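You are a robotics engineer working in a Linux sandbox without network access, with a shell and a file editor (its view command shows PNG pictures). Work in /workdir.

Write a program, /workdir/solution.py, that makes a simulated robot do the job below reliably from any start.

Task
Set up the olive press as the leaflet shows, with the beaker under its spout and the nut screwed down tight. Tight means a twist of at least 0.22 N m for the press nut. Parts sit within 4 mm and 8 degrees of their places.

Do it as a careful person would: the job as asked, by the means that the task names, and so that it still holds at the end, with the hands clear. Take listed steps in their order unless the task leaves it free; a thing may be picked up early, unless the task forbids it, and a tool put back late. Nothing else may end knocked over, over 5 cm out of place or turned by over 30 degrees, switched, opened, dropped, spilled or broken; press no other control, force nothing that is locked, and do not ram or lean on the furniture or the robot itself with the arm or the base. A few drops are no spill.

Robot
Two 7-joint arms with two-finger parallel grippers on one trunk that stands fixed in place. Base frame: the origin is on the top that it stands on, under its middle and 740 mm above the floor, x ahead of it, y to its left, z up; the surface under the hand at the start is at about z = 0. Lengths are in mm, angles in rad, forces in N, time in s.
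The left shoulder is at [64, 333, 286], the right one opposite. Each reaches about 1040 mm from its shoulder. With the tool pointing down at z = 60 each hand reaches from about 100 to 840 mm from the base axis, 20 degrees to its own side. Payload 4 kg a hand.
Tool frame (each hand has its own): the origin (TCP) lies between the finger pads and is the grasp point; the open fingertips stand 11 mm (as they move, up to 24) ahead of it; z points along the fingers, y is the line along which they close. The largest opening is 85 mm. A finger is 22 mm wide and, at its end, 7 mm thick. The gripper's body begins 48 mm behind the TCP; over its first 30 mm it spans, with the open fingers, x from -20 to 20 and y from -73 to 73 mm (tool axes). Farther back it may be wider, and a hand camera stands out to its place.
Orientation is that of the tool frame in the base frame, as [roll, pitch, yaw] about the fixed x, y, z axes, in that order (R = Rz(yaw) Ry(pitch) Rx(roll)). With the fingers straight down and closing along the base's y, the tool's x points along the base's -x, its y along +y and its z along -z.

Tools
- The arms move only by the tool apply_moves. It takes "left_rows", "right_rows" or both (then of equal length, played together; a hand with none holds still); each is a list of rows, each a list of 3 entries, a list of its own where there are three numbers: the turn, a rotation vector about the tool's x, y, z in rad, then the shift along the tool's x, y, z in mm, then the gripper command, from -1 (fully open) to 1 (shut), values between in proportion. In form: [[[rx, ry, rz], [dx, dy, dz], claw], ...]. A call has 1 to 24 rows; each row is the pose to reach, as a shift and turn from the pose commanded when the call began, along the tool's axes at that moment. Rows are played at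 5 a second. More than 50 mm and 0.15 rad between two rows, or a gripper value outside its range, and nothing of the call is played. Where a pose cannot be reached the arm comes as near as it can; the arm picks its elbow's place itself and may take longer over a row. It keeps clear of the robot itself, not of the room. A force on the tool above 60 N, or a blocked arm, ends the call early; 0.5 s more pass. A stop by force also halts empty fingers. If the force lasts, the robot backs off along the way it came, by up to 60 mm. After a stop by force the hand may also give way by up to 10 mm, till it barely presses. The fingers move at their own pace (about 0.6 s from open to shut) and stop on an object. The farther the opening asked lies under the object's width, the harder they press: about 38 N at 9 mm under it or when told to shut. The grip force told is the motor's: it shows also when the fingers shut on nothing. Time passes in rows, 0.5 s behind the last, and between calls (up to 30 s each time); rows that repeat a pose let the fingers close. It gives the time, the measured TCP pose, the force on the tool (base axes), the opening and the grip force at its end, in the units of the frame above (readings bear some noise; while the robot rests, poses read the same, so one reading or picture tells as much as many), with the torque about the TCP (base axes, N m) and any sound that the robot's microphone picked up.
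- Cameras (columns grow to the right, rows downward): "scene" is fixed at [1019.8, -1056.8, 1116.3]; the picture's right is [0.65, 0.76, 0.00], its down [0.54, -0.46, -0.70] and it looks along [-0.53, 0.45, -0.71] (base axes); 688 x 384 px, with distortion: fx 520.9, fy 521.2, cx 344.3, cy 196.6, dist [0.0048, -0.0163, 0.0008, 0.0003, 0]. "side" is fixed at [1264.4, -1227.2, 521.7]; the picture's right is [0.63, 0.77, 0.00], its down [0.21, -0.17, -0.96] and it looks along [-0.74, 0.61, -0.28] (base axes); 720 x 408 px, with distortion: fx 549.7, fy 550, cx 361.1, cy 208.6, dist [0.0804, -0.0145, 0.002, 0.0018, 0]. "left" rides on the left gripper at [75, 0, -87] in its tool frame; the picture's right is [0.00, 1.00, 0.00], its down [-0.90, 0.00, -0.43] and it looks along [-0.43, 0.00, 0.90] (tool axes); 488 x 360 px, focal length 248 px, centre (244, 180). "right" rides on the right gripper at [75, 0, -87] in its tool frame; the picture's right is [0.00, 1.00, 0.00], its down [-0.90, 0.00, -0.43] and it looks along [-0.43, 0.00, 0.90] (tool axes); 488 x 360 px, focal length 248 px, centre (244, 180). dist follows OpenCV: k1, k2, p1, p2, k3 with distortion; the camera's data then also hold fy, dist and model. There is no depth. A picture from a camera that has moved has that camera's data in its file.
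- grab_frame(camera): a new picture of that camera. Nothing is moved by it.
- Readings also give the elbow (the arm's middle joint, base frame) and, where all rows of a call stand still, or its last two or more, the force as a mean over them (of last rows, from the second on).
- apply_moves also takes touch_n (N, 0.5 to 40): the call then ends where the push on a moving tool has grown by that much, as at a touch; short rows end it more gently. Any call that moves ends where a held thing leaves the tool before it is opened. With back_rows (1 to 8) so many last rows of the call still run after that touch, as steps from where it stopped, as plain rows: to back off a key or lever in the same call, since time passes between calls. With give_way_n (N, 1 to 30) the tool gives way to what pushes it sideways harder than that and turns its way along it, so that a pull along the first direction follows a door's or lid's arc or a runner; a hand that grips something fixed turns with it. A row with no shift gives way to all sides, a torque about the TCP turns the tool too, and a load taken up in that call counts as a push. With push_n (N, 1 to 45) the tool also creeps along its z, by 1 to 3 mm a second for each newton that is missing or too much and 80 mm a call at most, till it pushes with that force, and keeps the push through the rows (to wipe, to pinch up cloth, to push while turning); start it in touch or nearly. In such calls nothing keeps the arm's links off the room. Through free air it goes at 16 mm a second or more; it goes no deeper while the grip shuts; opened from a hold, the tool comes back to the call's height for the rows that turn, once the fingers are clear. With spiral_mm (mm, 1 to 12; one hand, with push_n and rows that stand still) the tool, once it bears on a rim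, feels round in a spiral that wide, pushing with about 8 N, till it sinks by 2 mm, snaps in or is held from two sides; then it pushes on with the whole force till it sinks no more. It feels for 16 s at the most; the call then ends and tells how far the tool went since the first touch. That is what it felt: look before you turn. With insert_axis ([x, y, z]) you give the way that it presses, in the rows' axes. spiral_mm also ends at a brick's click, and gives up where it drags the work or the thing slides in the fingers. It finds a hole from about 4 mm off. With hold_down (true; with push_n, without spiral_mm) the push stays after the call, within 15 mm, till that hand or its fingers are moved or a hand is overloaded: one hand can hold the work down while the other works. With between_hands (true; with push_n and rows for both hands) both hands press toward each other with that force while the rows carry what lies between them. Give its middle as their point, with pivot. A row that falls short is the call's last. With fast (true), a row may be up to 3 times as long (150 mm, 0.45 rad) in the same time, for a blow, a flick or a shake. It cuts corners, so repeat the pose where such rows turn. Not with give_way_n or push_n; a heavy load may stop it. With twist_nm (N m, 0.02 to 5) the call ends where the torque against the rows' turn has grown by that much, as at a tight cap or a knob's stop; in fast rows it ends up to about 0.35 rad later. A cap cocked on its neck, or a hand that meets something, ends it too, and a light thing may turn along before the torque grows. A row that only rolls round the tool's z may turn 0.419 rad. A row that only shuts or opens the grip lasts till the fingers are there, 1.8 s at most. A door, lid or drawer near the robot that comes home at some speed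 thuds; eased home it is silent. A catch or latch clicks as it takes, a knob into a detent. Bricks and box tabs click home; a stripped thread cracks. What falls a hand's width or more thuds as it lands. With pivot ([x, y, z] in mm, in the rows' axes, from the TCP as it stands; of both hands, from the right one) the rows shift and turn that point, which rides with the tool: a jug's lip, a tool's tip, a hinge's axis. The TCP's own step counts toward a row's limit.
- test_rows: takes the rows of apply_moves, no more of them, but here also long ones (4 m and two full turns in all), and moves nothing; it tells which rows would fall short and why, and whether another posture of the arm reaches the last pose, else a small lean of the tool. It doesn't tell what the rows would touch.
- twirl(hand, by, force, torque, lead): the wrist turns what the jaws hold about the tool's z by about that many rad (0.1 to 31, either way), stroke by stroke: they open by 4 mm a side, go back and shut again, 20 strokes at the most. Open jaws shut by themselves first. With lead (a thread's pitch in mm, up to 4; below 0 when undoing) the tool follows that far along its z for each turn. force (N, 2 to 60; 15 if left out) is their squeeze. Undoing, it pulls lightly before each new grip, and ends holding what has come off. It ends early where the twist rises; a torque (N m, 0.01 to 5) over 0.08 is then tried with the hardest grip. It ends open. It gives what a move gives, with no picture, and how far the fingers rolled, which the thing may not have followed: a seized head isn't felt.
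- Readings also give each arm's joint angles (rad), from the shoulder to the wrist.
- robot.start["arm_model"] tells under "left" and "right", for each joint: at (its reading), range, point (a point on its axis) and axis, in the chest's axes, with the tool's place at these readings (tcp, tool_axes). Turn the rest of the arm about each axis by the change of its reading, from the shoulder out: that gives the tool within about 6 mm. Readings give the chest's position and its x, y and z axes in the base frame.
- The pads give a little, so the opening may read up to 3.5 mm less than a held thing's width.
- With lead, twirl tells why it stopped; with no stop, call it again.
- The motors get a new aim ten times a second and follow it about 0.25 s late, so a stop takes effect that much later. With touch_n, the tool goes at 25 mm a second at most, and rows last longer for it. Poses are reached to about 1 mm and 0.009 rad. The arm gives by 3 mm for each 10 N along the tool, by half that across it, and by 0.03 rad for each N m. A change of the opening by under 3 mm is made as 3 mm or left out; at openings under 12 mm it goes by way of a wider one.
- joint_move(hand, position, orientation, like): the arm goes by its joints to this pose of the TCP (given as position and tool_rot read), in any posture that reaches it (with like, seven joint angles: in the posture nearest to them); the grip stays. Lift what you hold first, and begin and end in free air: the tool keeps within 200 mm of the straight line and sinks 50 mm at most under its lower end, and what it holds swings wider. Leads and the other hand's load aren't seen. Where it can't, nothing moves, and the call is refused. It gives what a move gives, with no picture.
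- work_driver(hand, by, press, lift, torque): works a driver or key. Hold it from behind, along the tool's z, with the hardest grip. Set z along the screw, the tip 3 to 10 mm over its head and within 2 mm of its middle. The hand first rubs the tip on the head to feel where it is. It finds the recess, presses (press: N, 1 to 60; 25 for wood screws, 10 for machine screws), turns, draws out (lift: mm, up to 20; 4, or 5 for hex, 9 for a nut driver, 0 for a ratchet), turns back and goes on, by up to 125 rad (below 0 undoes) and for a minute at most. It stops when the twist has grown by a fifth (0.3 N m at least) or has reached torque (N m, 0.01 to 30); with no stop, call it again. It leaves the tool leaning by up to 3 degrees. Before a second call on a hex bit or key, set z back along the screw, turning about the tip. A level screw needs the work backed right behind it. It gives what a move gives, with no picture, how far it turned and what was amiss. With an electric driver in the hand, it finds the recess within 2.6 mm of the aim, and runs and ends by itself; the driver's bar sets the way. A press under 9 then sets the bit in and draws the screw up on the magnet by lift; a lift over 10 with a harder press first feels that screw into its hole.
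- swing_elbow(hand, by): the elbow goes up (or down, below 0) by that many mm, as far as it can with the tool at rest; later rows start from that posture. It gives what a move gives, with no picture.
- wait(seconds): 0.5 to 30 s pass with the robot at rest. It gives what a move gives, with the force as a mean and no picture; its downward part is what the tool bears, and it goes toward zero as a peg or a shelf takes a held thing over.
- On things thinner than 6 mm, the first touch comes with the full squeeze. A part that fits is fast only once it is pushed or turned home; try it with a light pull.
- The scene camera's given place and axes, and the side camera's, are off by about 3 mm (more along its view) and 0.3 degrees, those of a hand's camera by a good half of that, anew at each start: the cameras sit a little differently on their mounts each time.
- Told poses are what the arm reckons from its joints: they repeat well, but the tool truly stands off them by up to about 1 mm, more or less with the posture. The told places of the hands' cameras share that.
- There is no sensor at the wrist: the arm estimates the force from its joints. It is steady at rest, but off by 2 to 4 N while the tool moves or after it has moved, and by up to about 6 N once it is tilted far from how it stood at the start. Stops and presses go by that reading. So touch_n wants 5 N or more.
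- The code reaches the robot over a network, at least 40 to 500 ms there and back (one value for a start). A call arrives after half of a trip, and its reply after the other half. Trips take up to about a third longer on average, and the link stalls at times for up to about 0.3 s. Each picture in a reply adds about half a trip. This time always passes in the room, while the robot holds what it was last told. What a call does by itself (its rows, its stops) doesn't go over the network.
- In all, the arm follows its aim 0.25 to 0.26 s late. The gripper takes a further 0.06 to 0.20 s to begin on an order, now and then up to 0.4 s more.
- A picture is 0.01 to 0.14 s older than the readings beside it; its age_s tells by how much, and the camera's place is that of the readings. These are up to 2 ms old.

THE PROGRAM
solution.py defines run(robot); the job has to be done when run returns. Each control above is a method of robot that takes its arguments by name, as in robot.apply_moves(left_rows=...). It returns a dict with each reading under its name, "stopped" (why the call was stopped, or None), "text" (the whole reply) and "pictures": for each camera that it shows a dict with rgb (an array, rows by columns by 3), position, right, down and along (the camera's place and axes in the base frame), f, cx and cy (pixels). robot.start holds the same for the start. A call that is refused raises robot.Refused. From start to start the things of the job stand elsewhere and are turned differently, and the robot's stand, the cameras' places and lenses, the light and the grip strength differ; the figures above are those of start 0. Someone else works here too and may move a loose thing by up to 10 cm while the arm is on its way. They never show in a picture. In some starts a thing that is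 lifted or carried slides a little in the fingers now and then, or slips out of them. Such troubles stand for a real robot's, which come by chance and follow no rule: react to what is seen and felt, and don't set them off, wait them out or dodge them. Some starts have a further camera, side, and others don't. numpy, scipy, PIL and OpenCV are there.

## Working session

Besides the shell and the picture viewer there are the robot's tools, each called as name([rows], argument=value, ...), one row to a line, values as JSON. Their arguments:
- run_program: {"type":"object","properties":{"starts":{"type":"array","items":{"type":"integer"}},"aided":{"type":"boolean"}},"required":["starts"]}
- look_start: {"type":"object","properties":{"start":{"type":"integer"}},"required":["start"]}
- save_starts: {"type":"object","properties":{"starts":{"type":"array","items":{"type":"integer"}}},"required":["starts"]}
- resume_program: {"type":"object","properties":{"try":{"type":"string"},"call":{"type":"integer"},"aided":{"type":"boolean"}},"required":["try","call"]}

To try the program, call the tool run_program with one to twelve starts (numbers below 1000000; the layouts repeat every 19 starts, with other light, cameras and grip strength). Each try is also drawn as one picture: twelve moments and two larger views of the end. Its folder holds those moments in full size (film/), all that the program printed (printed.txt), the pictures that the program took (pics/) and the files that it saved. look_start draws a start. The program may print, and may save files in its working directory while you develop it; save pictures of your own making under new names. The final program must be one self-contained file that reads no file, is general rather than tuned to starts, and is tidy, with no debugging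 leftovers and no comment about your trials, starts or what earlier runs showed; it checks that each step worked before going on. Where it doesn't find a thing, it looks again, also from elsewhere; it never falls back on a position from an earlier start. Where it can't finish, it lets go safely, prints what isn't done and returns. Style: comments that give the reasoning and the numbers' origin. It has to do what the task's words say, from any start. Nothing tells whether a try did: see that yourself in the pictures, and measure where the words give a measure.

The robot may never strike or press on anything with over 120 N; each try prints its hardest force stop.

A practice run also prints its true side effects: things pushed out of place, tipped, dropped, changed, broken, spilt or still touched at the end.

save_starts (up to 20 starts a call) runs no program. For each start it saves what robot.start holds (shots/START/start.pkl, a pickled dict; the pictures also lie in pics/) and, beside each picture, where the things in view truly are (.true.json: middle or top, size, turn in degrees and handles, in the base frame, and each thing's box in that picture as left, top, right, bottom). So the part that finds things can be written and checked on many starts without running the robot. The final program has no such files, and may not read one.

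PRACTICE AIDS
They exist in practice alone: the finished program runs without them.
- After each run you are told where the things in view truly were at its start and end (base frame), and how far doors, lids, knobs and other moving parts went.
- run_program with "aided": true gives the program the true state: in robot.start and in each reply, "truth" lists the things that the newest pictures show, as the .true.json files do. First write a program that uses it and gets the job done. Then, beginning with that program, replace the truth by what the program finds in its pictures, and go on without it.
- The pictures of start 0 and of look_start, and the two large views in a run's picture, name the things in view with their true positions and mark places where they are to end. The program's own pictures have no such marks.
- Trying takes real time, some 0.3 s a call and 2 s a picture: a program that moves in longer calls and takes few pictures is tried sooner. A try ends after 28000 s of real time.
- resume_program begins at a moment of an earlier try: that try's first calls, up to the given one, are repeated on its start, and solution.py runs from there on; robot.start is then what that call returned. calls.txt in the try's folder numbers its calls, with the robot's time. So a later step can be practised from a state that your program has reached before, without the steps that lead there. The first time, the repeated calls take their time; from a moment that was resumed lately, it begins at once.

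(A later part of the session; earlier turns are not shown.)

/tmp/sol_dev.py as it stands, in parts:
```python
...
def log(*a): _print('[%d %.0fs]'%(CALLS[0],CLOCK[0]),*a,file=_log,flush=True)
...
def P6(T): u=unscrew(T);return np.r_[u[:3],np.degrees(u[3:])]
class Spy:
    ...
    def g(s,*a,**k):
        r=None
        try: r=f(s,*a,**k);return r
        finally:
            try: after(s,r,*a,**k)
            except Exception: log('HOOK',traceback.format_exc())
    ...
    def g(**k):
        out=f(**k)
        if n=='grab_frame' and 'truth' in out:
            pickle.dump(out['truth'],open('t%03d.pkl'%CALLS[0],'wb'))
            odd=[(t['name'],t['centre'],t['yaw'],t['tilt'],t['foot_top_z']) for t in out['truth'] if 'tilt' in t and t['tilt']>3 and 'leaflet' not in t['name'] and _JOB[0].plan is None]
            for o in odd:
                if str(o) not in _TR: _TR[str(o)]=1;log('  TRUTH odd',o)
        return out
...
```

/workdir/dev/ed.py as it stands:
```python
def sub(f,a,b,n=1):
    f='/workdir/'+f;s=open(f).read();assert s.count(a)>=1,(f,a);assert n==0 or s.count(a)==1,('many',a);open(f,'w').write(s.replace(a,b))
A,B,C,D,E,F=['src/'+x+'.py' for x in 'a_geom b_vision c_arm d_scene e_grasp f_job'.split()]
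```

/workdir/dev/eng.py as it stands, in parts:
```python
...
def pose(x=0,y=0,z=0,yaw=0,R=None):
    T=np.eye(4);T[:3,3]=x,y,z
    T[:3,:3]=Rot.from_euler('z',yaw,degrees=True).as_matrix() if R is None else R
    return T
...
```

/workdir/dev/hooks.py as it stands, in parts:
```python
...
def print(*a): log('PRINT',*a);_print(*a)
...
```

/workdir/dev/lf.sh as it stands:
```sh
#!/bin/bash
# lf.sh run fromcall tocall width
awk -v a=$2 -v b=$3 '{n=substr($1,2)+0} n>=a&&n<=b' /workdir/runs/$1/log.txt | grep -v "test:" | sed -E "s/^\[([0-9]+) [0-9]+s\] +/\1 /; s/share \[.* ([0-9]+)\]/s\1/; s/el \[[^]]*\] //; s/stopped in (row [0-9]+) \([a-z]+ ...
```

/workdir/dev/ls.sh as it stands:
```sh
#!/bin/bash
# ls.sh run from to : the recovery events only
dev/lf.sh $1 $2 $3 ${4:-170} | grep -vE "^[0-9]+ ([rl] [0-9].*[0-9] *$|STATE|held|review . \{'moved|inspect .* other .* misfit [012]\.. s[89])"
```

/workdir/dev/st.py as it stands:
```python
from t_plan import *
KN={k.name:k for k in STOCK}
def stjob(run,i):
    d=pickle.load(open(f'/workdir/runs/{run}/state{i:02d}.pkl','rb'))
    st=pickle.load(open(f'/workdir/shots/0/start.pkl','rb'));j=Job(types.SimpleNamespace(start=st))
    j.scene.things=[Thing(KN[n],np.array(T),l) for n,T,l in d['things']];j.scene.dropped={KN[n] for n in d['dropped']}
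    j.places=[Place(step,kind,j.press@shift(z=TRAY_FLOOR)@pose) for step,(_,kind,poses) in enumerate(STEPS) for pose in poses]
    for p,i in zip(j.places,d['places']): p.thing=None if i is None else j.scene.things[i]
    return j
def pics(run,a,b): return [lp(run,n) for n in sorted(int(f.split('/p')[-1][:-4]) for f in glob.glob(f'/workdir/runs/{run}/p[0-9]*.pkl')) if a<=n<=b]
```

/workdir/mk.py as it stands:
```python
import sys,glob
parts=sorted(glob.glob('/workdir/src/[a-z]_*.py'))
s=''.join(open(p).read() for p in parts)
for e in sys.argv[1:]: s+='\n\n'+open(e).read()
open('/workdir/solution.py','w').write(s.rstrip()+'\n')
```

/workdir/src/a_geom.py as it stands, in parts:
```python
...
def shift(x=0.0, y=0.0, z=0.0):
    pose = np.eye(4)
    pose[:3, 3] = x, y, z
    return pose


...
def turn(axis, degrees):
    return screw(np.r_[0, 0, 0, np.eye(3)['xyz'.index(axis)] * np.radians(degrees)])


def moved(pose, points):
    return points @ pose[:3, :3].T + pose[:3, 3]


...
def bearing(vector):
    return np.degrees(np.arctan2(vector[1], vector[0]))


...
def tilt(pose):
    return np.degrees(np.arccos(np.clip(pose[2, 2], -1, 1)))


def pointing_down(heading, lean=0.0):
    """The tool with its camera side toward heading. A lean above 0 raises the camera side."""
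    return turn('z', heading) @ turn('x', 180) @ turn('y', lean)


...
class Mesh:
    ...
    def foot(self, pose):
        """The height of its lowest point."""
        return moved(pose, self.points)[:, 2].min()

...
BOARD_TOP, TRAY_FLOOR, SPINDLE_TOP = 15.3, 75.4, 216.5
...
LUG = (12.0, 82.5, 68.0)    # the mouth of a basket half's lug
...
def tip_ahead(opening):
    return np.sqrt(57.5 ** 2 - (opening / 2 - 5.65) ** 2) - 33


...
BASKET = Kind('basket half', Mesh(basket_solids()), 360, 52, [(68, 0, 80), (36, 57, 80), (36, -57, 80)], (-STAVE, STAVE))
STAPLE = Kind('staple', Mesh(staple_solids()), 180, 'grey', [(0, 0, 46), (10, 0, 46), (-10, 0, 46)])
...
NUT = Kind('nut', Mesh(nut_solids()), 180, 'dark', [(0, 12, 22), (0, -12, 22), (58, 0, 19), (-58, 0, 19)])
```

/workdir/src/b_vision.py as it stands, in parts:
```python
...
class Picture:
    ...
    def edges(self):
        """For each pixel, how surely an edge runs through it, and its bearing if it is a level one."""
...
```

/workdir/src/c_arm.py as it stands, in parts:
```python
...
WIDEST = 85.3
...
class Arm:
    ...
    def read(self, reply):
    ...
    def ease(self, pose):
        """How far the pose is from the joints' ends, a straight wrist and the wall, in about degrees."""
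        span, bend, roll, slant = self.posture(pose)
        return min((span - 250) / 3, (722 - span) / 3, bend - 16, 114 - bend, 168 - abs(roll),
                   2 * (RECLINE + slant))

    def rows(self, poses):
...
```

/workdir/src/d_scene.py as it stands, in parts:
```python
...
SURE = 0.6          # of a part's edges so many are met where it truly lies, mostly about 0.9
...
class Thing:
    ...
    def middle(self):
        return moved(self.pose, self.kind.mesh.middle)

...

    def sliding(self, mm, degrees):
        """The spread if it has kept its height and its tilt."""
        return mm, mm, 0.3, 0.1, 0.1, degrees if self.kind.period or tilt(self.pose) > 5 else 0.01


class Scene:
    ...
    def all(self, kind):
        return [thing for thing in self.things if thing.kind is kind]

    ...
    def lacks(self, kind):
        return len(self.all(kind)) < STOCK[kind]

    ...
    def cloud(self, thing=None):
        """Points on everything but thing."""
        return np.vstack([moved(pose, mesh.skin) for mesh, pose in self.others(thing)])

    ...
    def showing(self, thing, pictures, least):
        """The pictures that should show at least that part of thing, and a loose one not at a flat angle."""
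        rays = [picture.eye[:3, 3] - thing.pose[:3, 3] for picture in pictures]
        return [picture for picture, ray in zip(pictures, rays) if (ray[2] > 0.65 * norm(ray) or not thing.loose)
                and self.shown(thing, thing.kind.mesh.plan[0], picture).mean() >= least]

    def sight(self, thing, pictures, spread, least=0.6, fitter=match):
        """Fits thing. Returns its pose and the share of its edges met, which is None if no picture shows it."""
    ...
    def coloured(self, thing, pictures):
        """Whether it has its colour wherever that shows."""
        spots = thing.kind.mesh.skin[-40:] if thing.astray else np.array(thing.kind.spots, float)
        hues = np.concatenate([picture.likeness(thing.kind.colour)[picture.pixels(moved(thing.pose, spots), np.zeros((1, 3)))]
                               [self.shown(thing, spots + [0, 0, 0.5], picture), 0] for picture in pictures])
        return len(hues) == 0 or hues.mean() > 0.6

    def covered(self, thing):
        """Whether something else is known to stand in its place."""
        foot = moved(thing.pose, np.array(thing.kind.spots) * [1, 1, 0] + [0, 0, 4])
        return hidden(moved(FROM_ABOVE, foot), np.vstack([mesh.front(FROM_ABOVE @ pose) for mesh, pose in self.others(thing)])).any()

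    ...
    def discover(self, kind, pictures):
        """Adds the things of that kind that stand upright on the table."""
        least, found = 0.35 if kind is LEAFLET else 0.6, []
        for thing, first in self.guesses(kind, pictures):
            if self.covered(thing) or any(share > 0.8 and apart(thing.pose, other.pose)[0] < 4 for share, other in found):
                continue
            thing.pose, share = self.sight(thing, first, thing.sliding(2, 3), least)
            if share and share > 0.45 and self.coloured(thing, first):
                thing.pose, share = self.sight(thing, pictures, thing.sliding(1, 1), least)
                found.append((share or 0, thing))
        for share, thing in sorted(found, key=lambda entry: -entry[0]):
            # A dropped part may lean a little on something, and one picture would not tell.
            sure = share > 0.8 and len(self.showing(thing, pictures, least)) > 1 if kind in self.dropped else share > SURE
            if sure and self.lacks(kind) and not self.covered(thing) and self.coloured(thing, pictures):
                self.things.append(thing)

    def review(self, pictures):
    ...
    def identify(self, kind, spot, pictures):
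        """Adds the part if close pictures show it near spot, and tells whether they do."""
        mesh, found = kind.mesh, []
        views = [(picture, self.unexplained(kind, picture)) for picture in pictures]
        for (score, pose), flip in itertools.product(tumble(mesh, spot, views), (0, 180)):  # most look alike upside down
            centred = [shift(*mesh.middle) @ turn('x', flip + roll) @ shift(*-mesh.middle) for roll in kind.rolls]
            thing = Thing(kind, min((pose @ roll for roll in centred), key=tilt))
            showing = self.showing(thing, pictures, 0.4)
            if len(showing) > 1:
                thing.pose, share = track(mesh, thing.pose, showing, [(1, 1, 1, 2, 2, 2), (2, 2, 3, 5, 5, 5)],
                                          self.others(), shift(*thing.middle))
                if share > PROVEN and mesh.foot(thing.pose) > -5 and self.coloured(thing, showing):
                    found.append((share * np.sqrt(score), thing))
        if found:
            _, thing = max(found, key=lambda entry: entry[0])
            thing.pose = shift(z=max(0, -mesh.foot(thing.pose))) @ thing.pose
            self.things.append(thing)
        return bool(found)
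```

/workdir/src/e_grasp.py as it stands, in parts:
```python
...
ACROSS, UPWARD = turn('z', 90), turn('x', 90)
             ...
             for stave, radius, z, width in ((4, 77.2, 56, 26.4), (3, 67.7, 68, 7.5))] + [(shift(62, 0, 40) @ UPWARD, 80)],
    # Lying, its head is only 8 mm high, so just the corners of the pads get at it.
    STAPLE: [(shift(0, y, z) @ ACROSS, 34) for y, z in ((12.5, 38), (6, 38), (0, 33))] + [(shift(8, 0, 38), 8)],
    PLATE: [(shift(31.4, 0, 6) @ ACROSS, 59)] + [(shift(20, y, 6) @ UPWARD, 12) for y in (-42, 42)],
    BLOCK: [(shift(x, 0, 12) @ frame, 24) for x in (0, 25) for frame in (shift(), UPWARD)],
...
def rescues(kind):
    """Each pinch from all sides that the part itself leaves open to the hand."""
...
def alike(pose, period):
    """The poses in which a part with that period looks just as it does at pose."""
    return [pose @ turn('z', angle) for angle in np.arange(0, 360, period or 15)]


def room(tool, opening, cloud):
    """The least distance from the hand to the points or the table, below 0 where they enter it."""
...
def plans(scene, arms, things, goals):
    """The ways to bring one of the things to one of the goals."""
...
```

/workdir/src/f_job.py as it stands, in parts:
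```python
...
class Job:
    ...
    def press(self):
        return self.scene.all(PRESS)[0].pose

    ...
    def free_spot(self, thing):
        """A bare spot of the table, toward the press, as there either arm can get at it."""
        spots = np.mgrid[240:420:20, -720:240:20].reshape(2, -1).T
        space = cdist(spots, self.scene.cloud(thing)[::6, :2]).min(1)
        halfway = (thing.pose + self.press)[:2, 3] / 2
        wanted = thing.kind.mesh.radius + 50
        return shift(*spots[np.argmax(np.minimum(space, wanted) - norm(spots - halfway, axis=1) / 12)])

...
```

```bash
cd /workdir; tail -22 runs/028_start57/log.txt | cut -c1-400; tail -25 runs/028_start57/joints.txt
```

```text
[695 1361s]   inspect beaker fresh [128.3  -0.6  16.8  -0.1   1.2  -2.4] misfit 1.3 share [77 83 84 84 85] SECOND LOOK
[709 1384s]   inspect staple fresh [  0.3  83.6 116.    1.9   0.3  -3.7] misfit 1.7 share [85 95 88 88 93] SECOND LOOK
[732 1424s]   review 3 {'new': [('staple', [301.0, -474.0, 14.0])]}
[732 1424s] STATE 12
[733 1424s] plan staple   right at [ 300.7 -474.1   13.5] lean -15 room 7.8/6.2 ease 20/6
[745 1449s]   held [ 0.1  0.7 -0.4  1.4  0.4  0.6] share [81 88 86 86 87] w 34.0
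[752 1466s]   held [ 0.3  0.8 -0.3  1.6 -0.1  0.9] share [81 84 86 86 86] w 34.0
[755 1472s]   held [ 0.3  1.  -0.3  1.6 -0.3  1. ] share [76 77 81 81 81] w 34.0
[762 1484s]   inspect staple other [  0.3  83.6 116.    1.9   0.3  -3.7] misfit 1.7 share [76 77 81 81 81] 
[762 1484s]   inspect staple fresh [ -0.6 -82.1 117.4  -0.1  -0.   -2.9] misfit 0.9 share [95 95 94 94 95] 
[762 1484s] STATE 13
[768 1496s] plan half plate   left at [480.8 -96.8   0.4] lean 11 room 20.0/8.6 ease 27/20
[779 1518s]   held [ 0.3  0.2 -0.4  0.4  0.1  0.1] share [69 69 69 69 70] w 8.1
[783 1527s]   held [ 0.6  0.4 -0.6  0.6  0.   0.4] share [80 80 79 79 79] w 8.1
[787 1538s]   held [ 0.9  0.4 -1.2  0.4 -0.1 -0. ] share [88 88 89 88 88] w 8.1
[790 1545s] PRINT Setback: the left arm did not arrive (None).
[791 1546s] STATE 14
[791 1546s] PRINT Setback: the left arm did not arrive (None).
[792 1547s] STATE 15
[792 1547s] PRINT Setback: the left arm did not arrive (None).
[792 1547s] PRINT Stopped: the hand cannot get clear. Not done: half plates, lower blocks, upper blocks, thrust disc, nut, tightening.
[793 1548s] PRINT The arms are not parked: the left arm did not arrive (None).
764 apply r 1489.4 [ 343 -531  314] [-20   9  13  96   4  80  48] [ 122 -358  701]
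765 apply r 1491.4 [ 360 -642  367] [-30  19  23  74  -6  92  29] [ 177 -404  683]
766 apply r 1493.4 [ 350 -740  399] [-39  28  30  55 -14 100   9] [ 210 -461  657]
767 joint r 1495.8 [ 350 -739  399] [-54  27   1  55   0  98   0] [ 166 -485  662]
769 apply l 1498.8 [422 239 329] [ 12   7  -4  95   2  76 -19] [112 325 703]
770 apply l 1501.5 [466  83 216] [ 30  24  -7  95   9  57 -48] [210 251 671]
771 apply l 1503.9 [ 438 -105  110] [ 54  44  -1  80  14  52 -75] [236  98 590]
772 wait r 1505.4 [ 350 -739  399] [-54  27   1  55   0  98   0] [ 166 -485  662]
774 apply l 1508.9 [ 438 -105  110] [ 54  44  -1  81  14  52 -75] [236  99 591]
775 apply l 1513.0 [ 438 -106   40] [ 54  50   0  83  14  43 -76] [252  73 559]
776 apply l 1514.7 [ 438 -106   40] [ 54  50   0  83  14  43 -76] [252  73 558]
777 apply l 1517.1 [ 438 -106   71] [ 54  47   0  82  14  48 -75] [245  84 573]
778 wait r 1518.5 [ 350 -739  399] [-54  27   1  55   0  98   0] [ 166 -485  662]
780 apply l 1522.9 [ 335 -215  214] [ 67  43  -2  61  12  74 -78] [175  67 594]
781 apply l 1525.6 [ 202 -300  278] [ 82  50  -2  36  13  93 -83] [112  13 557]
782 wait r 1527.1 [ 350 -739  399] [-54  27   1  55   0  98   0] [ 166 -485  662]
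784 apply l 1534.0 [ 201 -300  188] [ 81  51  -5  51  15  77 -87] [118  10 553]
785 apply l 1536.4 [ 201 -300  165] [ 81  51  -5  54  15  73 -88] [120   8 550]
786 wait r 1537.9 [ 350 -739  399] [-54  27   1  55   0  98   0] [ 166 -485  662]
788 apply l 1540.9 [ 201 -300  161] [ 81  52  -5  54  15  74 -88] [118   5 547]
789 apply l 1542.4 [ 200 -300  161] [ 81  52  -4  54  15  74 -88] [118   5 546]
790 apply l 1544.6 [ 200 -299  181] [ 81  51  -4  52  15  76 -87] [117   9 552]
791 apply l 1545.8 [ 200 -299  181] [ 81  51  -4  52  15  76 -87] [117   9 552]
792 apply l 1547.0 [ 200 -299  181] [ 81  51  -4  52  15  76 -87] [117   9 552]
793 apply l 1548.2 [ 200 -299  181] [ 81  51  -4  52  15  76 -87] [117   9 552]
```

```bash
cd /workdir; dev/ls.sh 028_start59 0 3000 200 | tail -50
```

```text
967 plan block right at [405.9 15.9 -0.2] lean -25 room 20.0/2.1 ease 38/42
982 r 1 [266.3 -330.3 274.9] F [0.6 0.6 -1.3] w 38.1 0.1 heard: thud
985 DROP block at [245.2 -330.1 236.5] 11 of 11 w 0.0
985 PRINT Setback: forced drop.
990 TRUTH odd ('press block', [246.0, -319.0, 145.0], 83.0, 90, [133.0, 157.0])
1002 inspect beaker fresh [127.3 0.2 15.9 1.5 0.4 149.8] misfit 1.2 s95 SECOND LOOK
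1002 inspect block fresh [1.4 31.6 132.8 -0.2 0.1 -0.1] misfit 1.7 s100 SECOND LOOK
1016 inspect block fresh [1.3 -19.2 132.5 -1.1 -0. 2.3] misfit 14.0 s97 SECOND LOOK
1037 plan block right at [246.4 -319.3 132.5] lean -25 room -1.2/2.1 ease 42/42
1044 r 18 t9 [267.1 -317.5 234.8] F [-0.4 0.3 0.3] w 27.6 0.0 STOP row 6 force
1044 PRINT Setback: the right arm did not arrive 
1063 inspect block fresh [1.2 -19.4 132.6 -1.1 0.1 2.5] misfit 14.0 s99 SECOND LOOK
1085 plan block right at [246.3 -319.5 132.6] lean -25 room -1.4/2.1 ease 42/42
1093 r 18 t9 [267.6 -317.3 234.5] F [0.4 0.9 -0.2] w 28.5 0.1 STOP row 6 force
1093 PRINT Setback: the right arm did not arrive 
1099 inspect block other [1. 31.7 132.5 -0.3 0.1 -0. ] misfit 1.5 s100 
1111 inspect block fresh [1.4 -19.3 133. -1. -0. 2.5] misfit 14.1 s98 SECOND LOOK
1133 plan block right at [246.5 -319.4 133. ] lean -25 room -1.3/2.1 ease 42/42
1139 r 18 t9 [267.4 -317.6 234.8] F [0. -0.4 0.6] w 27.6 0.1 STOP row 6 force
1139 PRINT Setback: the right arm did not arrive 
1157 inspect block fresh [1.4 -19.3 132.8 -1. 0. 2.5] misfit 14.1 s99 SECOND LOOK
1179 plan block right at [246.5 -319.3 132.8] lean -25 room -1.3/2.1 ease 42/42
1186 r 18 t9 [267. -317.2 234.8] F [1.3 1.6 -0.1] w 27.6 0.0 STOP row 6 force
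1186 PRINT Setback: the right arm did not arrive 
1204 inspect block fresh [1.2 -19.3 132.7 -0.9 -0.1 2.5] misfit 14.1 s99 SECOND LOOK
1224 plan block right at [246.3 -319.4 132.7] lean -25 room -1.4/2.1 ease 42/42
1232 r 18 t9 [267.1 -317.5 234.8] F [0.9 1. 0.6] w 27.6 0.1 STOP row 6 force
1232 PRINT Setback: the right arm did not arrive 
1251 inspect block fresh [1.3 -19.2 132.6 -0.9 -0.1 2.5] misfit 14.1 s99 SECOND LOOK
1274 plan block right at [246.4 -319.3 132.6] lean -25 room -1.3/2.1 ease 42/42
1280 r 18 t9 [267.2 -317. 234.6] F [0. 0.4 -0.6] w 27.9 0.1 STOP row 6 force
1280 PRINT Setback: the right arm did not arrive 
1299 inspect block fresh [1.3 -19.2 132.4 -0.8 0. 2.6] misfit 14.2 s100 SECOND LOOK
1322 plan block right at [246.4 -319.3 132.4] lean -25 room -1.3/2.1 ease 42/42
1329 r 18 t9 [267.4 -317.6 234.6] F [0.8 1.6 -0.4] w 27.6 0.1 STOP row 6 force
1329 PRINT Setback: the right arm did not arrive 
1347 inspect block fresh [1.4 -19.3 132.7 -0.8 -0. 2.4] misfit 14.0 s99 SECOND LOOK
1367 plan block right at [246.4 -319.4 132.7] lean -25 room -1.4/2.1 ease 42/42
1375 r 18 t9 [266.8 -318.5 234.8] F [0.5 0.6 0.2] w 27.9 0.1 STOP row 6 force
1375 PRINT Setback: the right arm did not arrive 
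1394 inspect block fresh [1.3 -19.1 132.8 -0.7 0. 2.5] misfit 14.2 s99 SECOND LOOK
1418 plan block right at [246.3 -319.2 132.8] lean -25 room -1.4/2.1 ease 42/42
1424 r 18 t9 [268.3 -317.6 234.2] F [0.2 1.1 -0.2] w 27.9 0.0 STOP row 6 force
1424 PRINT Setback: the right arm did not arrive 
1442 inspect block fresh [1.3 -19.2 132.4 -0.7 0.1 2.5] misfit 14.1 s100 SECOND LOOK
1463 plan block right at [246.4 -319.3 132.4] lean -25 room -1.3/2.1 ease 42/42
1470 r 18 t9 [267.6 -317.4 234.4] F [0.7 0. 1.3] w 27.6 0.0 STOP row 6 force
1470 PRINT Setback: the right arm did not arrive 
1489 inspect block fresh [1.1 -19.2 132.4 -0.7 0.1 2.5] misfit 14.1 s100 SECOND LOOK
1510 PRINT Stopped: the block could not be brought to its place. Not done: lower blocks, upper blocks, thrust disc, nut, tightening.
```

```bash
cd /workdir; python3 mk.py; cat > /tmp/x.py <<'E'
def run(robot):
    a=Arm(robot,'left');a.claw=1-2*14/WIDEST
    print(a.pose.round(2),np.degrees(a.joints).round())
    def t(name,poses):
        print(name,'->',robot.test_rows(**a.rows(poses))['text'][:600])
    t('up',[shift(z=z)@a.pose for z in (4,8,12,16,20,40,60,80,100)])
    t('up+x',[shift(z/10,0,z)@a.pose for z in (4,8,12,16,20,40,60,80,100)])
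    t('up+y',[shift(0,z/10,z)@a.pose for z in (4,8,12,16,20,40,60,80,100)])
    r=robot.apply_moves(**a.rows([shift(z=z)@a.pose for z in (4,8,12,16,20,30,40)]));print(r['text'][:1500]);a.read(r)
    for by in (30,-30,-30):
        try:
            r=robot.swing_elbow(hand='left',by=by);print(r['text'][:1200]);a.read(r)
        except robot.Refused as e: print('ref',e)
        t('up',[shift(z=z)@a.pose for z in (4,8,12,16,20,40,60,80,100)])
E
python3 mk.py /tmp/x.py; grep -n "^79[01]\|^789" runs/028_start57/calls.txt | cut -c1-200
```

```text
789:789 1542.4 s apply_moves
790:790 1544.6 s apply_moves
791:791 1545.8 s apply_moves
```

resume_program(try="028_start57", call=790)

```text
start 57: the program ran to its end; ended at 1554 s after 10 calls; force stops 0; side effects: none; picture: runs/029_start57/film.png
truly, at the start (base frame, mm): oil beaker middle [157.0, -734.0, 23.0], turned 96.0 degrees; filled press mat middle [413.0, -501.0, 12.0], turned 94.0 degrees; filled press mat middle [419.0, -711.0, 12.0], turned 91.0 degrees; basket half middle [174.0, -525.0, 40.0], turned 78.0 degrees; basket staple middle [299.0, -530.0, 37.0], turned 88.0 degrees; half plate middle [450.0, -103.0, 16.0], turned 102.0 degrees; basket half middle [139.0, -81.0, 40.0], turned 78.0 degrees; basket staple middle [301.0, -474.0, 37.0], turned 88.0 degrees; half plate middle [463.0, 68.0, 16.0], turned 90.0 degrees; press block middle [261.0, -149.0, 12.0], turned 90.0 degrees; press block middle [293.0, -98.0, 12.0], turned 101.0 degrees; press block middle [259.0, -23.0, 12.0], turned 72.0 degrees; press block middle [320.0, 36.0, 12.0], turned 90.0 degrees; thrust disc middle [283.0, -729.0, 9.0], turned 103.0 degrees; press nut middle [291.0, 111.0, 11.0], turned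 -150.0 degrees; staple rest middle [300.0, -502.0, 20.0], turned 88.0 degrees
truly, at the end (base frame, mm): oil beaker middle [374.0, -300.0, 39.0], turned 97.0 degrees; filled press mat middle [246.0, -300.0, 87.0], turned 112.0 degrees; filled press mat middle [245.0, -300.0, 110.0], turned 45.0 degrees; basket half middle [283.0, -301.0, 115.0], turned -90.0 degrees; basket staple middle [245.0, -217.0, 140.0], turned -93.0 degrees; half plate middle [214.0, -300.0, 137.0], turned 90.0 degrees; basket half middle [207.0, -300.0, 115.0], turned 90.0 degrees; basket staple middle [245.0, -383.0, 140.0], turned -92.0 degrees; half plate middle [463.0, 68.0, 16.0], turned 90.0 degrees; press block middle [261.0, -149.0, 12.0], turned 90.0 degrees; press block middle [293.0, -98.0, 12.0], turned 101.0 degrees; press block middle [259.0, -23.0, 12.0], turned 72.0 degrees; press block middle [320.0, 36.0, 12.0], turned 90.0 degrees; thrust disc middle [283.0, -729.0, 9.0], turned 103.0 degrees; press nut middle [291.0, 111.0, 11.0], turned -150.0 degrees; staple rest middle [300.0, -502.0, 20.0], turned 88.0 degrees
4, 1.335, -1.522]
left_elbow: [117.0, 9.2, 552.2]
left hand out of reach, approached as far as the arm can: row 1
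right_position: [349.9, -739.3, 399.6]
right_tool_rot: [3.135, -0.009, -0.956]
right_wrist_force: [-1.8, 0.4, 1.3]
right_moment: [-0.04, -0.2, -0.06]
right_gripper_width: 84.7
right_grip_force: 0.1
right_joint angles: [-0.941, 0.463, 0.023, 0.958, -0.003, 1.712, 0.003]
right_elbow: [166.2, -485.3, 662.0]
chest position: [0.0, -0.0, 285.8]
chest axes: [[1.0, 0.0, 0.0], [0.0, 1.0, 0.0], [0.0, 0.0, 1.0]]
up -> left hand would fall short: row 1, 2, 3, 4, 5, 6, 7, 8, 9 (row 1: the arm would meet the other arm; short by 4.0 mm and 0.0 rad; another posture of the arm reaches the last pose)
clock: 1551.3
left_position: [200.6, -299.3, 181.6]
left_tool_rot: [3.135, -0.197, 0.004]
left_wrist_force: [-1.7, -0.3, -3.3]
left_moment: [0.0, -0.29, 0.03]
left_gripper_width: 14.1
left_grip_force: 0.1
left_joint angles: [1.201, 0.976, -0.689, 0.883, 0.759, 1.459, -1.747]
left_elbow: [191.9, 9.9, 525.1]
right_position: [349.9, -739.3, 399.6]
right_tool_rot: [3.135, -0.009, -0.956]
right_wrist_force: [-1.8, 0.5, 1.3]
right_moment: [-0.04, -0.19, -0.05]
right_gripper_width: 84.7
right_grip_force: 0.0
right_joint angles: [-0.941, 0.463, 0.023, 0.958, -0.003, 1.712, 0.003]
right_elbow: [166.2, -485.3, 662.0]
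chest position: [0.0, -0.0, 285.8]
chest axes: [[1.0, 0.0, 0.0], [0.0, 1.0, 0.0], [0.0, 0.0, 1.0]]
up -> left hand would fall short: row 1, 2, 3, 4, 5, 6, 7, 8, 9 (row 1: the arm would meet the other arm; short by 4.0 mm and 0.0 rad; another posture of the arm reaches the last pose)
clock: 1553.7
left_position: [200.7, -299.3, 181.3]
left_tool_rot: [3.136, -0.198, 0.004]
left_wrist_force: [-1.5, 0.4, -3.1]
left_moment: [-0.11, -0.2, -0.16]
left_gripper_width: 14.1
left_grip_force: 0.0
left_joint angles: [1.119, 1.07, -1.03, 0.876, 1.044, 1.58, -1.845]
left_elbow: [228.1, 4.0, 493.2]
right_position: [349.9, -739.3, 399.6]
right_tool_rot: [3.135, -0.009, -0.956]
right_wrist_force: [-1.9, 0.5, 1.4]
right_moment: [-0.06, -0.21, -0.05]
right_gripper_width: 84.7
right_grip_force: 0.0
right_joint angles: [-0.941, 0.463, 0.023, 0.958, -0.003, 1.712, 0.003]
right_elbow: [166.2, -485.3, 662.0]
chest position: [0.0, -0.0, 285.8]
chest axes: [[1.0, 0.0, 0.0], [0.0, 1.0, 0.0], [0.0, 0.0, 1.0]]
up -> left hand would fall short: row 1, 2, 3, 4, 5, 6, 7, 8, 9 (row 1: the arm would meet the other arm; short by 4.0 mm and 0.0 rad; another posture of the arm reaches the last pose)
```

```bash
cd /workdir; head -14 runs/029_start57/printed.txt | cut -c1-400; grep -h "would meet" runs/02[5-8]*/log.txt | sed -E 's/.*\(row [0-9]+: ([^;]*);.*/\1/' | sort | uniq -c; grep -h "test:" runs/02[5-8]*/log.txt | sed -E 's/.*test: (left|right).*\(row [0-9]+: ([^;]*);.*/\1 \2/' | sort | uniq -c
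```

```text
[[ 9.800e-01  0.000e+00  2.000e-01  2.002e+02]
 [ 0.000e+00 -1.000e+00 -1.000e-02 -2.993e+02]
 [ 2.000e-01  1.000e-02 -9.800e-01  1.815e+02]
 [ 0.000e+00  0.000e+00  0.000e+00  1.000e+00]] [ 81.  51.  -4.  52.  15.  76. -87.]
up -> left hand would fall short: row 1, 2, 3, 4, 5, 6, 7, 8, 9 (row 1: the arm would meet the other arm; short by 4.0 mm and 0.0 rad; another posture of the arm reaches the last pose)
up+x -> every row is in reach
up+y -> left hand would fall short: row 1, 2, 3, 4, 5, 6, 7, 8, 9 (row 1: the arm would meet the other arm; short by 4.0 mm and 0.0 rad; another posture of the arm reaches the last pose)
clock: 1547.2
left_position: [200.3, -299.3, 181.3]
left_tool_rot: [3.135, -0.199, 0.004]
left_wrist_force: [-1.6, 0.9, -3.4]
left_moment: [-0.24, -0.22, -0.23]
left_gripper_width: 14.1
left_grip_force: 0.1
    267 the arm would meet the other arm
     73 the arm would meet the robot's body
     10 left joint 4 at its end (1 is at the shoulder)
      3 left joint 4, 6 at its end (1 is at the shoulder)
      1 left joint 5, 7 at its end (1 is at the shoulder)
      7 left joint 6 at its end (1 is at the shoulder)
     66 left the arm would meet the other arm
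     16 left the arm would meet the robot's body
      5 right joint 4 at its end (1 is at the shoulder)
      1 right joint 5, 6 at its end (1 is at the shoulder)
     30 right joint 6 at its end (1 is at the shoulder)
      1 right joint 6, 7 at its end (1 is at the shoulder)
      2 right the arm is stretched
    201 right the arm would meet the other arm
     57 right the arm would meet the robot's body
```

View /workdir/runs/029_start57/film.png

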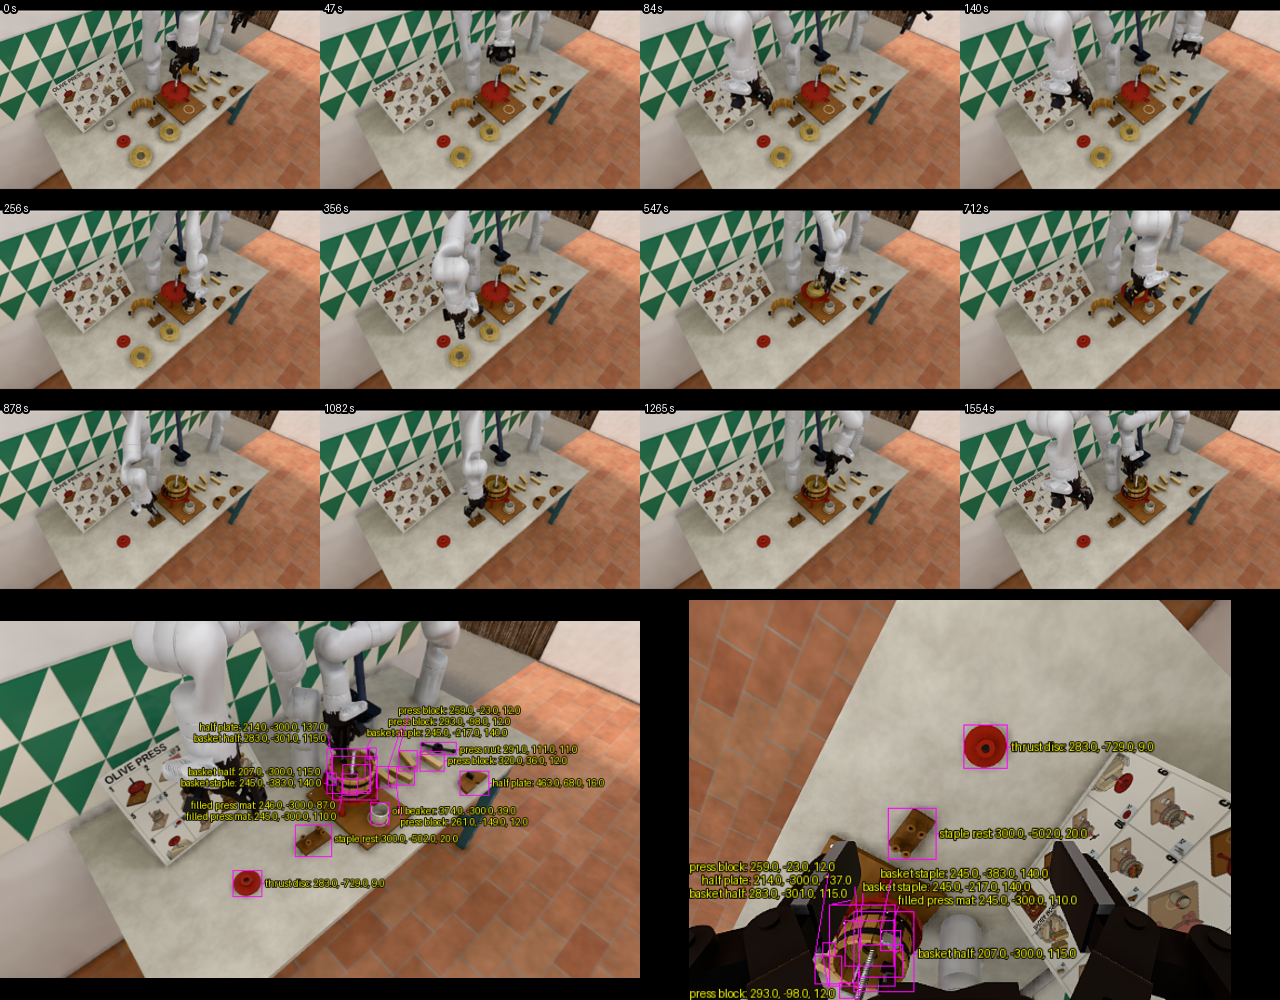

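```bash
cd /workdir; python3 mk.py; export OMP_NUM_THREADS=1 PYTHONPATH=$PYTHONPATH:dev; cat > /tmp/a.py <<'E'
from st import *
def flip(t):
    m=t.kind.mesh.middle
    return Thing(t.kind,t.pose@shift(*m)@turn('x',180)@shift(*-m))
def test(run,st,kind,a,b,near,truth):
    j=stjob(run,st);sc=j.scene
    t=min(sc.all(kind),key=lambda t:norm(t.middle[:2]-near));P=pics(run,a,b)
    sc.things.remove(t)
    out=[]
    for u in t,flip(t):
        r=[]
        for sp in (1,1,.3,.1,.1,1),(1,1,1,1,1,1):
            pose,s=sc.sight(u,P,sp,0.5);r.append('%.3f z%.1f'%(s or 0,moved(pose,kind.mesh.middle)[2]))
        out.append(('tilt%d'%tilt(u.pose),r))
    print(run,kind.name,len(P),'truth',truth,out)
import re
L=open('runs/028_start60/log.txt').read()
st=[(int(a),int(b)) for a,b in re.findall(r'\[(\d+) \d+s\] STATE (\d+)',L)]
print(st[-13:])
for c,s in st[-13:]:
    rv=[int(x) for x in re.findall(r'\[(\d+) \d+s\]   (?:review 3|identify)',L) if c-6<=int(x)<=c]
    if rv: test('028_start60',s,NUT,rv[-1]-22,rv[-1],(237,-60),'?')
L=open('runs/028_start58/log.txt').read()
st=[(int(a),int(b)) for a,b in re.findall(r'\[(\d+) \d+s\] STATE (\d+)',L)];print(st[:12])
s=[s for c,s in st if 791<=c<=794][0]
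test('028_start58',s,BASKET,770,791,(383,-625),'down')
E
python3 /tmp/a.py
```

```text
[(1423, 25), (1498, 26), (1546, 27), (1595, 28), (1633, 29), (1680, 30), (1720, 31), (1788, 32), (1834, 33), (1879, 34), (1926, 35), (1966, 36), (2013, 37)]
028_start60 nut 4 truth ? [('tilt0', ['0.879 z10.8', '0.893 z10.3']), ('tilt179', ['0.944 z11.0', '0.932 z11.6'])]
028_start60 nut 3 truth ? [('tilt0', ['0.810 z10.4', '0.811 z8.7']), ('tilt179', ['0.878 z10.5', '0.876 z9.6'])]
028_start60 nut 3 truth ? [('tilt0', ['0.825 z10.6', '0.841 z9.3']), ('tilt179', ['0.879 z10.7', '0.899 z9.8'])]
028_start60 nut 3 truth ? [('tilt0', ['0.808 z10.6', '0.845 z9.0']), ('tilt179', ['0.864 z10.6', '0.896 z9.5'])]
028_start60 nut 3 truth ? [('tilt0', ['0.835 z10.6', '0.861 z9.3']), ('tilt179', ['0.881 z10.7', '0.895 z10.2'])]
028_start60 nut 3 truth ? [('tilt0', ['0.806 z10.6', '0.826 z9.1']), ('tilt179', ['0.860 z10.7', '0.853 z9.9'])]
028_start60 nut 4 truth ? [('tilt177', ['0.803 z11.0', '0.871 z9.3']), ('tilt2', ['0.634 z10.9', '0.805 z7.7'])]
028_start60 nut 3 truth ? [('tilt0', ['0.894 z10.6', '0.898 z9.4']), ('tilt179', ['0.917 z10.8', '0.890 z10.8'])]
028_start60 nut 3 truth ? [('tilt0', ['0.889 z10.6', '0.901 z9.3']), ('tilt179', ['0.856 z10.7', '0.867 z10.3'])]
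028_start60 nut 3 truth ? [('tilt0', ['0.881 z10.6', '0.861 z9.7']), ('tilt179', ['0.852 z10.8', '0.873 z11.2'])]
028_start60 nut 3 truth ? [('tilt0', ['0.870 z10.6', '0.870 z9.3']), ('tilt179', ['0.873 z10.7', '0.868 z10.7'])]
028_start60 nut 3 truth ? [('tilt0', ['0.876 z10.6', '0.882 z9.8']), ('tilt179', ['0.862 z10.8', '0.881 z11.0'])]
[(114, 0), (152, 1), (191, 2), (216, 3), (256, 4), (280, 5), (379, 6), (462, 7), (600, 8), (719, 9), (753, 10), (793, 11)]
028_start58 basket half 3 truth down [('tilt0', ['0.816 z40.5', '0.817 z40.7']), ('tilt179', ['0.877 z40.4', '0.875 z40.6'])]
```

```bash
cd /workdir; cp -r src src_old6; export OMP_NUM_THREADS=1 PYTHONPATH=$PYTHONPATH:dev; cat > /tmp/e.py <<'E'
from ed import *
sub(D,'''    def sliding(self, mm, degrees):''','''    def rolled(self, degrees):
        """Its like, turned about the x axis through its middle."""
        middle = self.kind.mesh.middle
        return Thing(self.kind, self.pose @ shift(*middle) @ turn('x', degrees) @ shift(*-middle))

    def sliding(self, mm, degrees):''')
sub(D,'''            # A dropped part may lean a little on something, and one picture would not tell.
            sure = share > 0.8 and len(self.showing(thing, pictures, least)) > 1 if kind in self.dropped else share > SURE
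            if sure and self.lacks(kind) and not self.covered(thing) and self.coloured(thing, pictures):
                self.things.append(thing)
''','''            sure = self.upright(thing, share, pictures) if kind in self.dropped else share > SURE
            if sure and self.lacks(kind) and not self.covered(thing) and self.coloured(thing, pictures):
                self.things.append(thing)

    def upright(self, thing, share, pictures):
        """Whether a part that may have fallen surely stands as it should. One picture would not tell."""
        if share < 0.8 or len(self.showing(thing, pictures, 0.6)) < 2:
            return False
        # Standing on its head, a basket half or the nut still meets all but a twentieth of these edges.
        return 180 in thing.kind.rolls or share > (self.sight(thing.rolled(180), pictures, thing.sliding(1, 1))[1] or 0) + 0.03
''')
sub(D,'''            centred = [shift(*mesh.middle) @ turn('x', flip + roll) @ shift(*-mesh.middle) for roll in kind.rolls]
            thing = Thing(kind, min((pose @ roll for roll in centred), key=tilt))
''','''            thing = min((Thing(kind, pose).rolled(flip + roll) for roll in kind.rolls), key=lambda like: tilt(like.pose))
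''')
sub(E,'''    # Lying, its head is only 8 mm high, so just the corners of the pads get at it.
    STAPLE: [(shift(0, y, z) @ ACROSS, 34) for y, z in ((12.5, 38), (6, 38), (0, 33))] + [(shift(8, 0, 38), 8)],
''','''    # Lying, its head is only 8 mm high, so just the corners of the pads get at it. A leg needs least room.
    STAPLE: [(shift(0, y, z) @ ACROSS, 34) for y, z in ((12.5, 38), (8.5, 38), (6, 38), (0, 33))] + [(shift(8, 0, 38), 8)]
            + [(shift(x, 8.5, z) @ ACROSS, 4) for x in (-LUG[0], LUG[0]) for z in (4, 14)],
''')
E
python3 /tmp/e.py; python3 mk.py; cat > /tmp/a.py <<'E'
from st import *
import re,time
L=open('runs/028_start72/log.txt').read()
st=[(int(a),int(b)) for a,b in re.findall(r'\[(\d+) \d+s\] STATE (\d+)',L)]
s=[s for c,s in st if c>=528][0]
j=stjob('028_start72',s);sc=j.scene
t=[t for t in sc.all(STAPLE) if t.astray][0];print(P6(t.pose),t.middle,len(rescues(STAPLE)))
rng=np.random.default_rng(0)
def chk():
    spot=j.free_spot(t);att=UPWARD
    goals=[g@shift(z=-STAPLE.mesh.foot(p))@p for g in alike(spot,30) for p in [shift(*-moved(att,STAPLE.mesh.middle))@att]]
    t0=time.time();pls=list(plans(sc,j.arms.values(),[t],goals));c=sc.cloud(t)
    r=sorted({(round(room(p.pick,p.opening,c),1),p.grasp.width,round(180-tilt(p.pick))) for p in pls},reverse=True)[:4]
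    print(np.round(t.middle-j.press[:3,3]),round(bearing(t.pose[:,2])),len(pls),r,'%.0fs'%(time.time()-t0),flush=True)
chk()
n=0
while n<14:
    a=rng.uniform(0,360);r=rng.uniform(10,55)
    T=j.press@turn('z',a)@shift(r,0,TRAY_FLOOR+46+3.7)@turn('z',rng.uniform(0,360))@UPWARD@shift(*-STAPLE.mesh.middle)
    p=moved(T,STAPLE.mesh.skin)[:,:2]-j.press[:2,3];d=norm(p,axis=1)
    if d.max()>63.5 or d.min()<7: continue
    t.pose=T;chk();n+=1
E
python3 /tmp/a.py
```

```text
[ 284.3 -332.   126.2   24.4 -118.  -116.8] [ 276.3 -310.6  125.8] 368
[ 31. -11. 126.] 110 8 [(np.float64(-0.4), 4, 3), (np.float64(-2.1), 4, 3)] 3s
[-14. -17. 125.] 154 0 [] 3s
[ -9.  28. 125.] 28 6 [(np.float64(-0.5), 34, 15), (np.float64(-1.3), 34, 15), (np.float64(-2.8), 34, 30)] 3s
[-20. -18. 125.] 131 0 [] 3s
[ -6. -33. 125.] -79 0 [] 2s
[ 30.  24. 125.] -78 8 [(np.float64(-0.3), 4, 0), (np.float64(-1.0), 4, 0)] 3s
[-34.  17. 125.] 61 0 [] 2s
[ 29. -10. 125.] 164 22 [(np.float64(1.9), 34, 15), (np.float64(0.9), 34, 30), (np.float64(-0.2), 4, 0), (np.float64(-1.0), 34, 15)] 3s
[-34.   1. 125.] 12 2 [(np.float64(0.4), 34, 45)] 4s
[ 14. -28. 125.] -70 12 [(np.float64(-0.7), 34, 0), (np.float64(-2.2), 34, 0)] 3s
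[-29.  -7. 125.] 79 0 [] 2s
[  2. -33. 125.] 157 8 [(np.float64(-0.2), 4, 0), (np.float64(-2.7), 4, 0)] 2s
[-16.  24. 125.] 22 0 [] 3s
[-20.  -8. 125.] -161 0 [] 3s
[ -9.  35. 125.] -147 4 [(np.float64(-0.3), 4, 0)] 3s
```

```bash
cd /workdir; export OMP_NUM_THREADS=1 PYTHONPATH=$PYTHONPATH:dev; cat > /tmp/a.py <<'E'
from st import *
import re,time
L=open('runs/028_start72/log.txt').read()
st=[(int(a),int(b)) for a,b in re.findall(r'\[(\d+) \d+s\] STATE (\d+)',L)]
s=[s for c,s in st if c>=528][0]
j=stjob('028_start72',s);sc=j.scene
t=[t for t in sc.all(STAPLE) if t.astray][0]
rng=np.random.default_rng(0)
c=sc.cloud(t);c=c[(norm(c[:,:2]-j.press[:2,3],axis=1)<200)&(c[:,2]>118)]
def tryall():
    out={}
    base=t.pose if t.pose[2,1]>0 else t.pose@turn('z',180)
    for name,frames,w in [('leg',[shift(x,0,z) for x in (-12,12) for z in (0,4,14)],4),('head',[shift(0,0,z) for z in (33,38,45)],34),('long',[shift(x,0,22.85) for x in (-12,12)],45.7)]:
        best=(-99,)
        for f in frames:
            p=moved(base,f[:3,3]);ax=base[:3,0] if name!='long' else base[:3,2]
            for h in (0,180):
              for lean in range(-45,46,15):
                for roll in (-20,-10,0,10,20):
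                    tool=shift(p[0],p[1],121.4+1.5+11*abs(np.sin(np.radians(lean))))@turn('z',bearing(ax)+90+h)@turn('x',roll)@pointing_down(0,lean)@shift(z=-tip_ahead(w))
                    if name!='leg' and roll: continue
                    op=max(w+6,14)
                    r=room(tool,op,c);own=room(shift(z=500)@tool,op,moved(shift(z=500)@t.pose,STAPLE.mesh.skin))
                    e=max(a.ease(tool) for a in j.arms.values())
                    if e>2 and own>.5: best=max(best,(round(float(r),1),lean,roll,round(e)))
        out[name]=best
    print(np.round(t.middle-j.press[:3,3]),round(bearing(t.pose[:,2])),out,flush=True)
n=0
while n<14:
    a=rng.uniform(0,360);r=rng.uniform(10,55)
    T=j.press@turn('z',a)@shift(r,0,TRAY_FLOOR+46+3.7)@turn('z',rng.uniform(0,360))@UPWARD@shift(*-STAPLE.mesh.middle)
    p=moved(T,STAPLE.mesh.skin)[:,:2]-j.press[:2,3];d=norm(p,axis=1)
    if d.max()>63.5 or d.min()<7: continue
    t.pose=T;tryall();n+=1
E
python3 /tmp/a.py
```

```text
[-14. -17. 125.] 154 {'leg': (0.4, -30, 0, 42), 'head': (0.3, 0, 0, 15), 'long': (2.0, 30, 0, 26)}
[ -9.  28. 125.] 28 {'leg': (0.5, 30, 0, 35), 'head': (-1.5, 15, 0, 29), 'long': (1.3, 15, 0, 30)}
[-20. -18. 125.] 131 {'leg': (1.1, 15, 0, 15), 'head': (-1.7, 15, 0, 36), 'long': (1.1, 0, 0, 9)}
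[ -6. -33. 125.] -79 {'leg': (1.4, 30, 0, 13), 'head': (-3.2, 15, 0, 28), 'long': (-5.2, 0, 0, 5)}
[ 30.  24. 125.] -78 {'leg': (0.5, 15, 0, 29), 'head': (-3.7, 30, 0, 17), 'long': (-0.9, 15, 0, 15)}
[-34.  17. 125.] 61 {'leg': (-0.6, 30, 20, 2), 'head': (-6.2, 45, 0, 26), 'long': (1.1, 15, 0, 39)}
[ 29. -10. 125.] 164 {'leg': (0.2, -15, 0, 33), 'head': (1.3, -15, 0, 27), 'long': (-5.3, 30, 0, 22)}
[-34.   1. 125.] 12 {'leg': (-0.0, 15, 0, 13), 'head': (2.0, 45, 0, 6), 'long': (-5.4, -45, 0, 17)}
[ 14. -28. 125.] -70 {'leg': (0.7, 15, 0, 15), 'head': (0.9, 0, 0, 5), 'long': (-6.1, 15, 0, 5)}
[-29.  -7. 125.] 79 {'leg': (0.0, 0, 0, 7), 'head': (-2.6, 30, 0, 12), 'long': (1.5, 15, 0, 24)}
[  2. -33. 125.] 157 {'leg': (0.4, -15, 0, 28), 'head': (-2.6, -30, 0, 37), 'long': (-3.5, 45, 0, 23)}
[-16.  24. 125.] 22 {'leg': (0.2, 15, 0, 14), 'head': (-1.8, 15, 0, 25), 'long': (2.5, 15, 0, 30)}
[-20.  -8. 125.] -161 {'leg': (-2.1, 15, -10, 33), 'head': (0.9, 45, 0, 13), 'long': (-1.2, 15, 0, 31)}
[ -9.  35. 125.] -147 {'leg': (0.6, 15, 0, 30), 'head': (-4.6, 30, 0, 38), 'long': (1.4, 15, 0, 30)}
```

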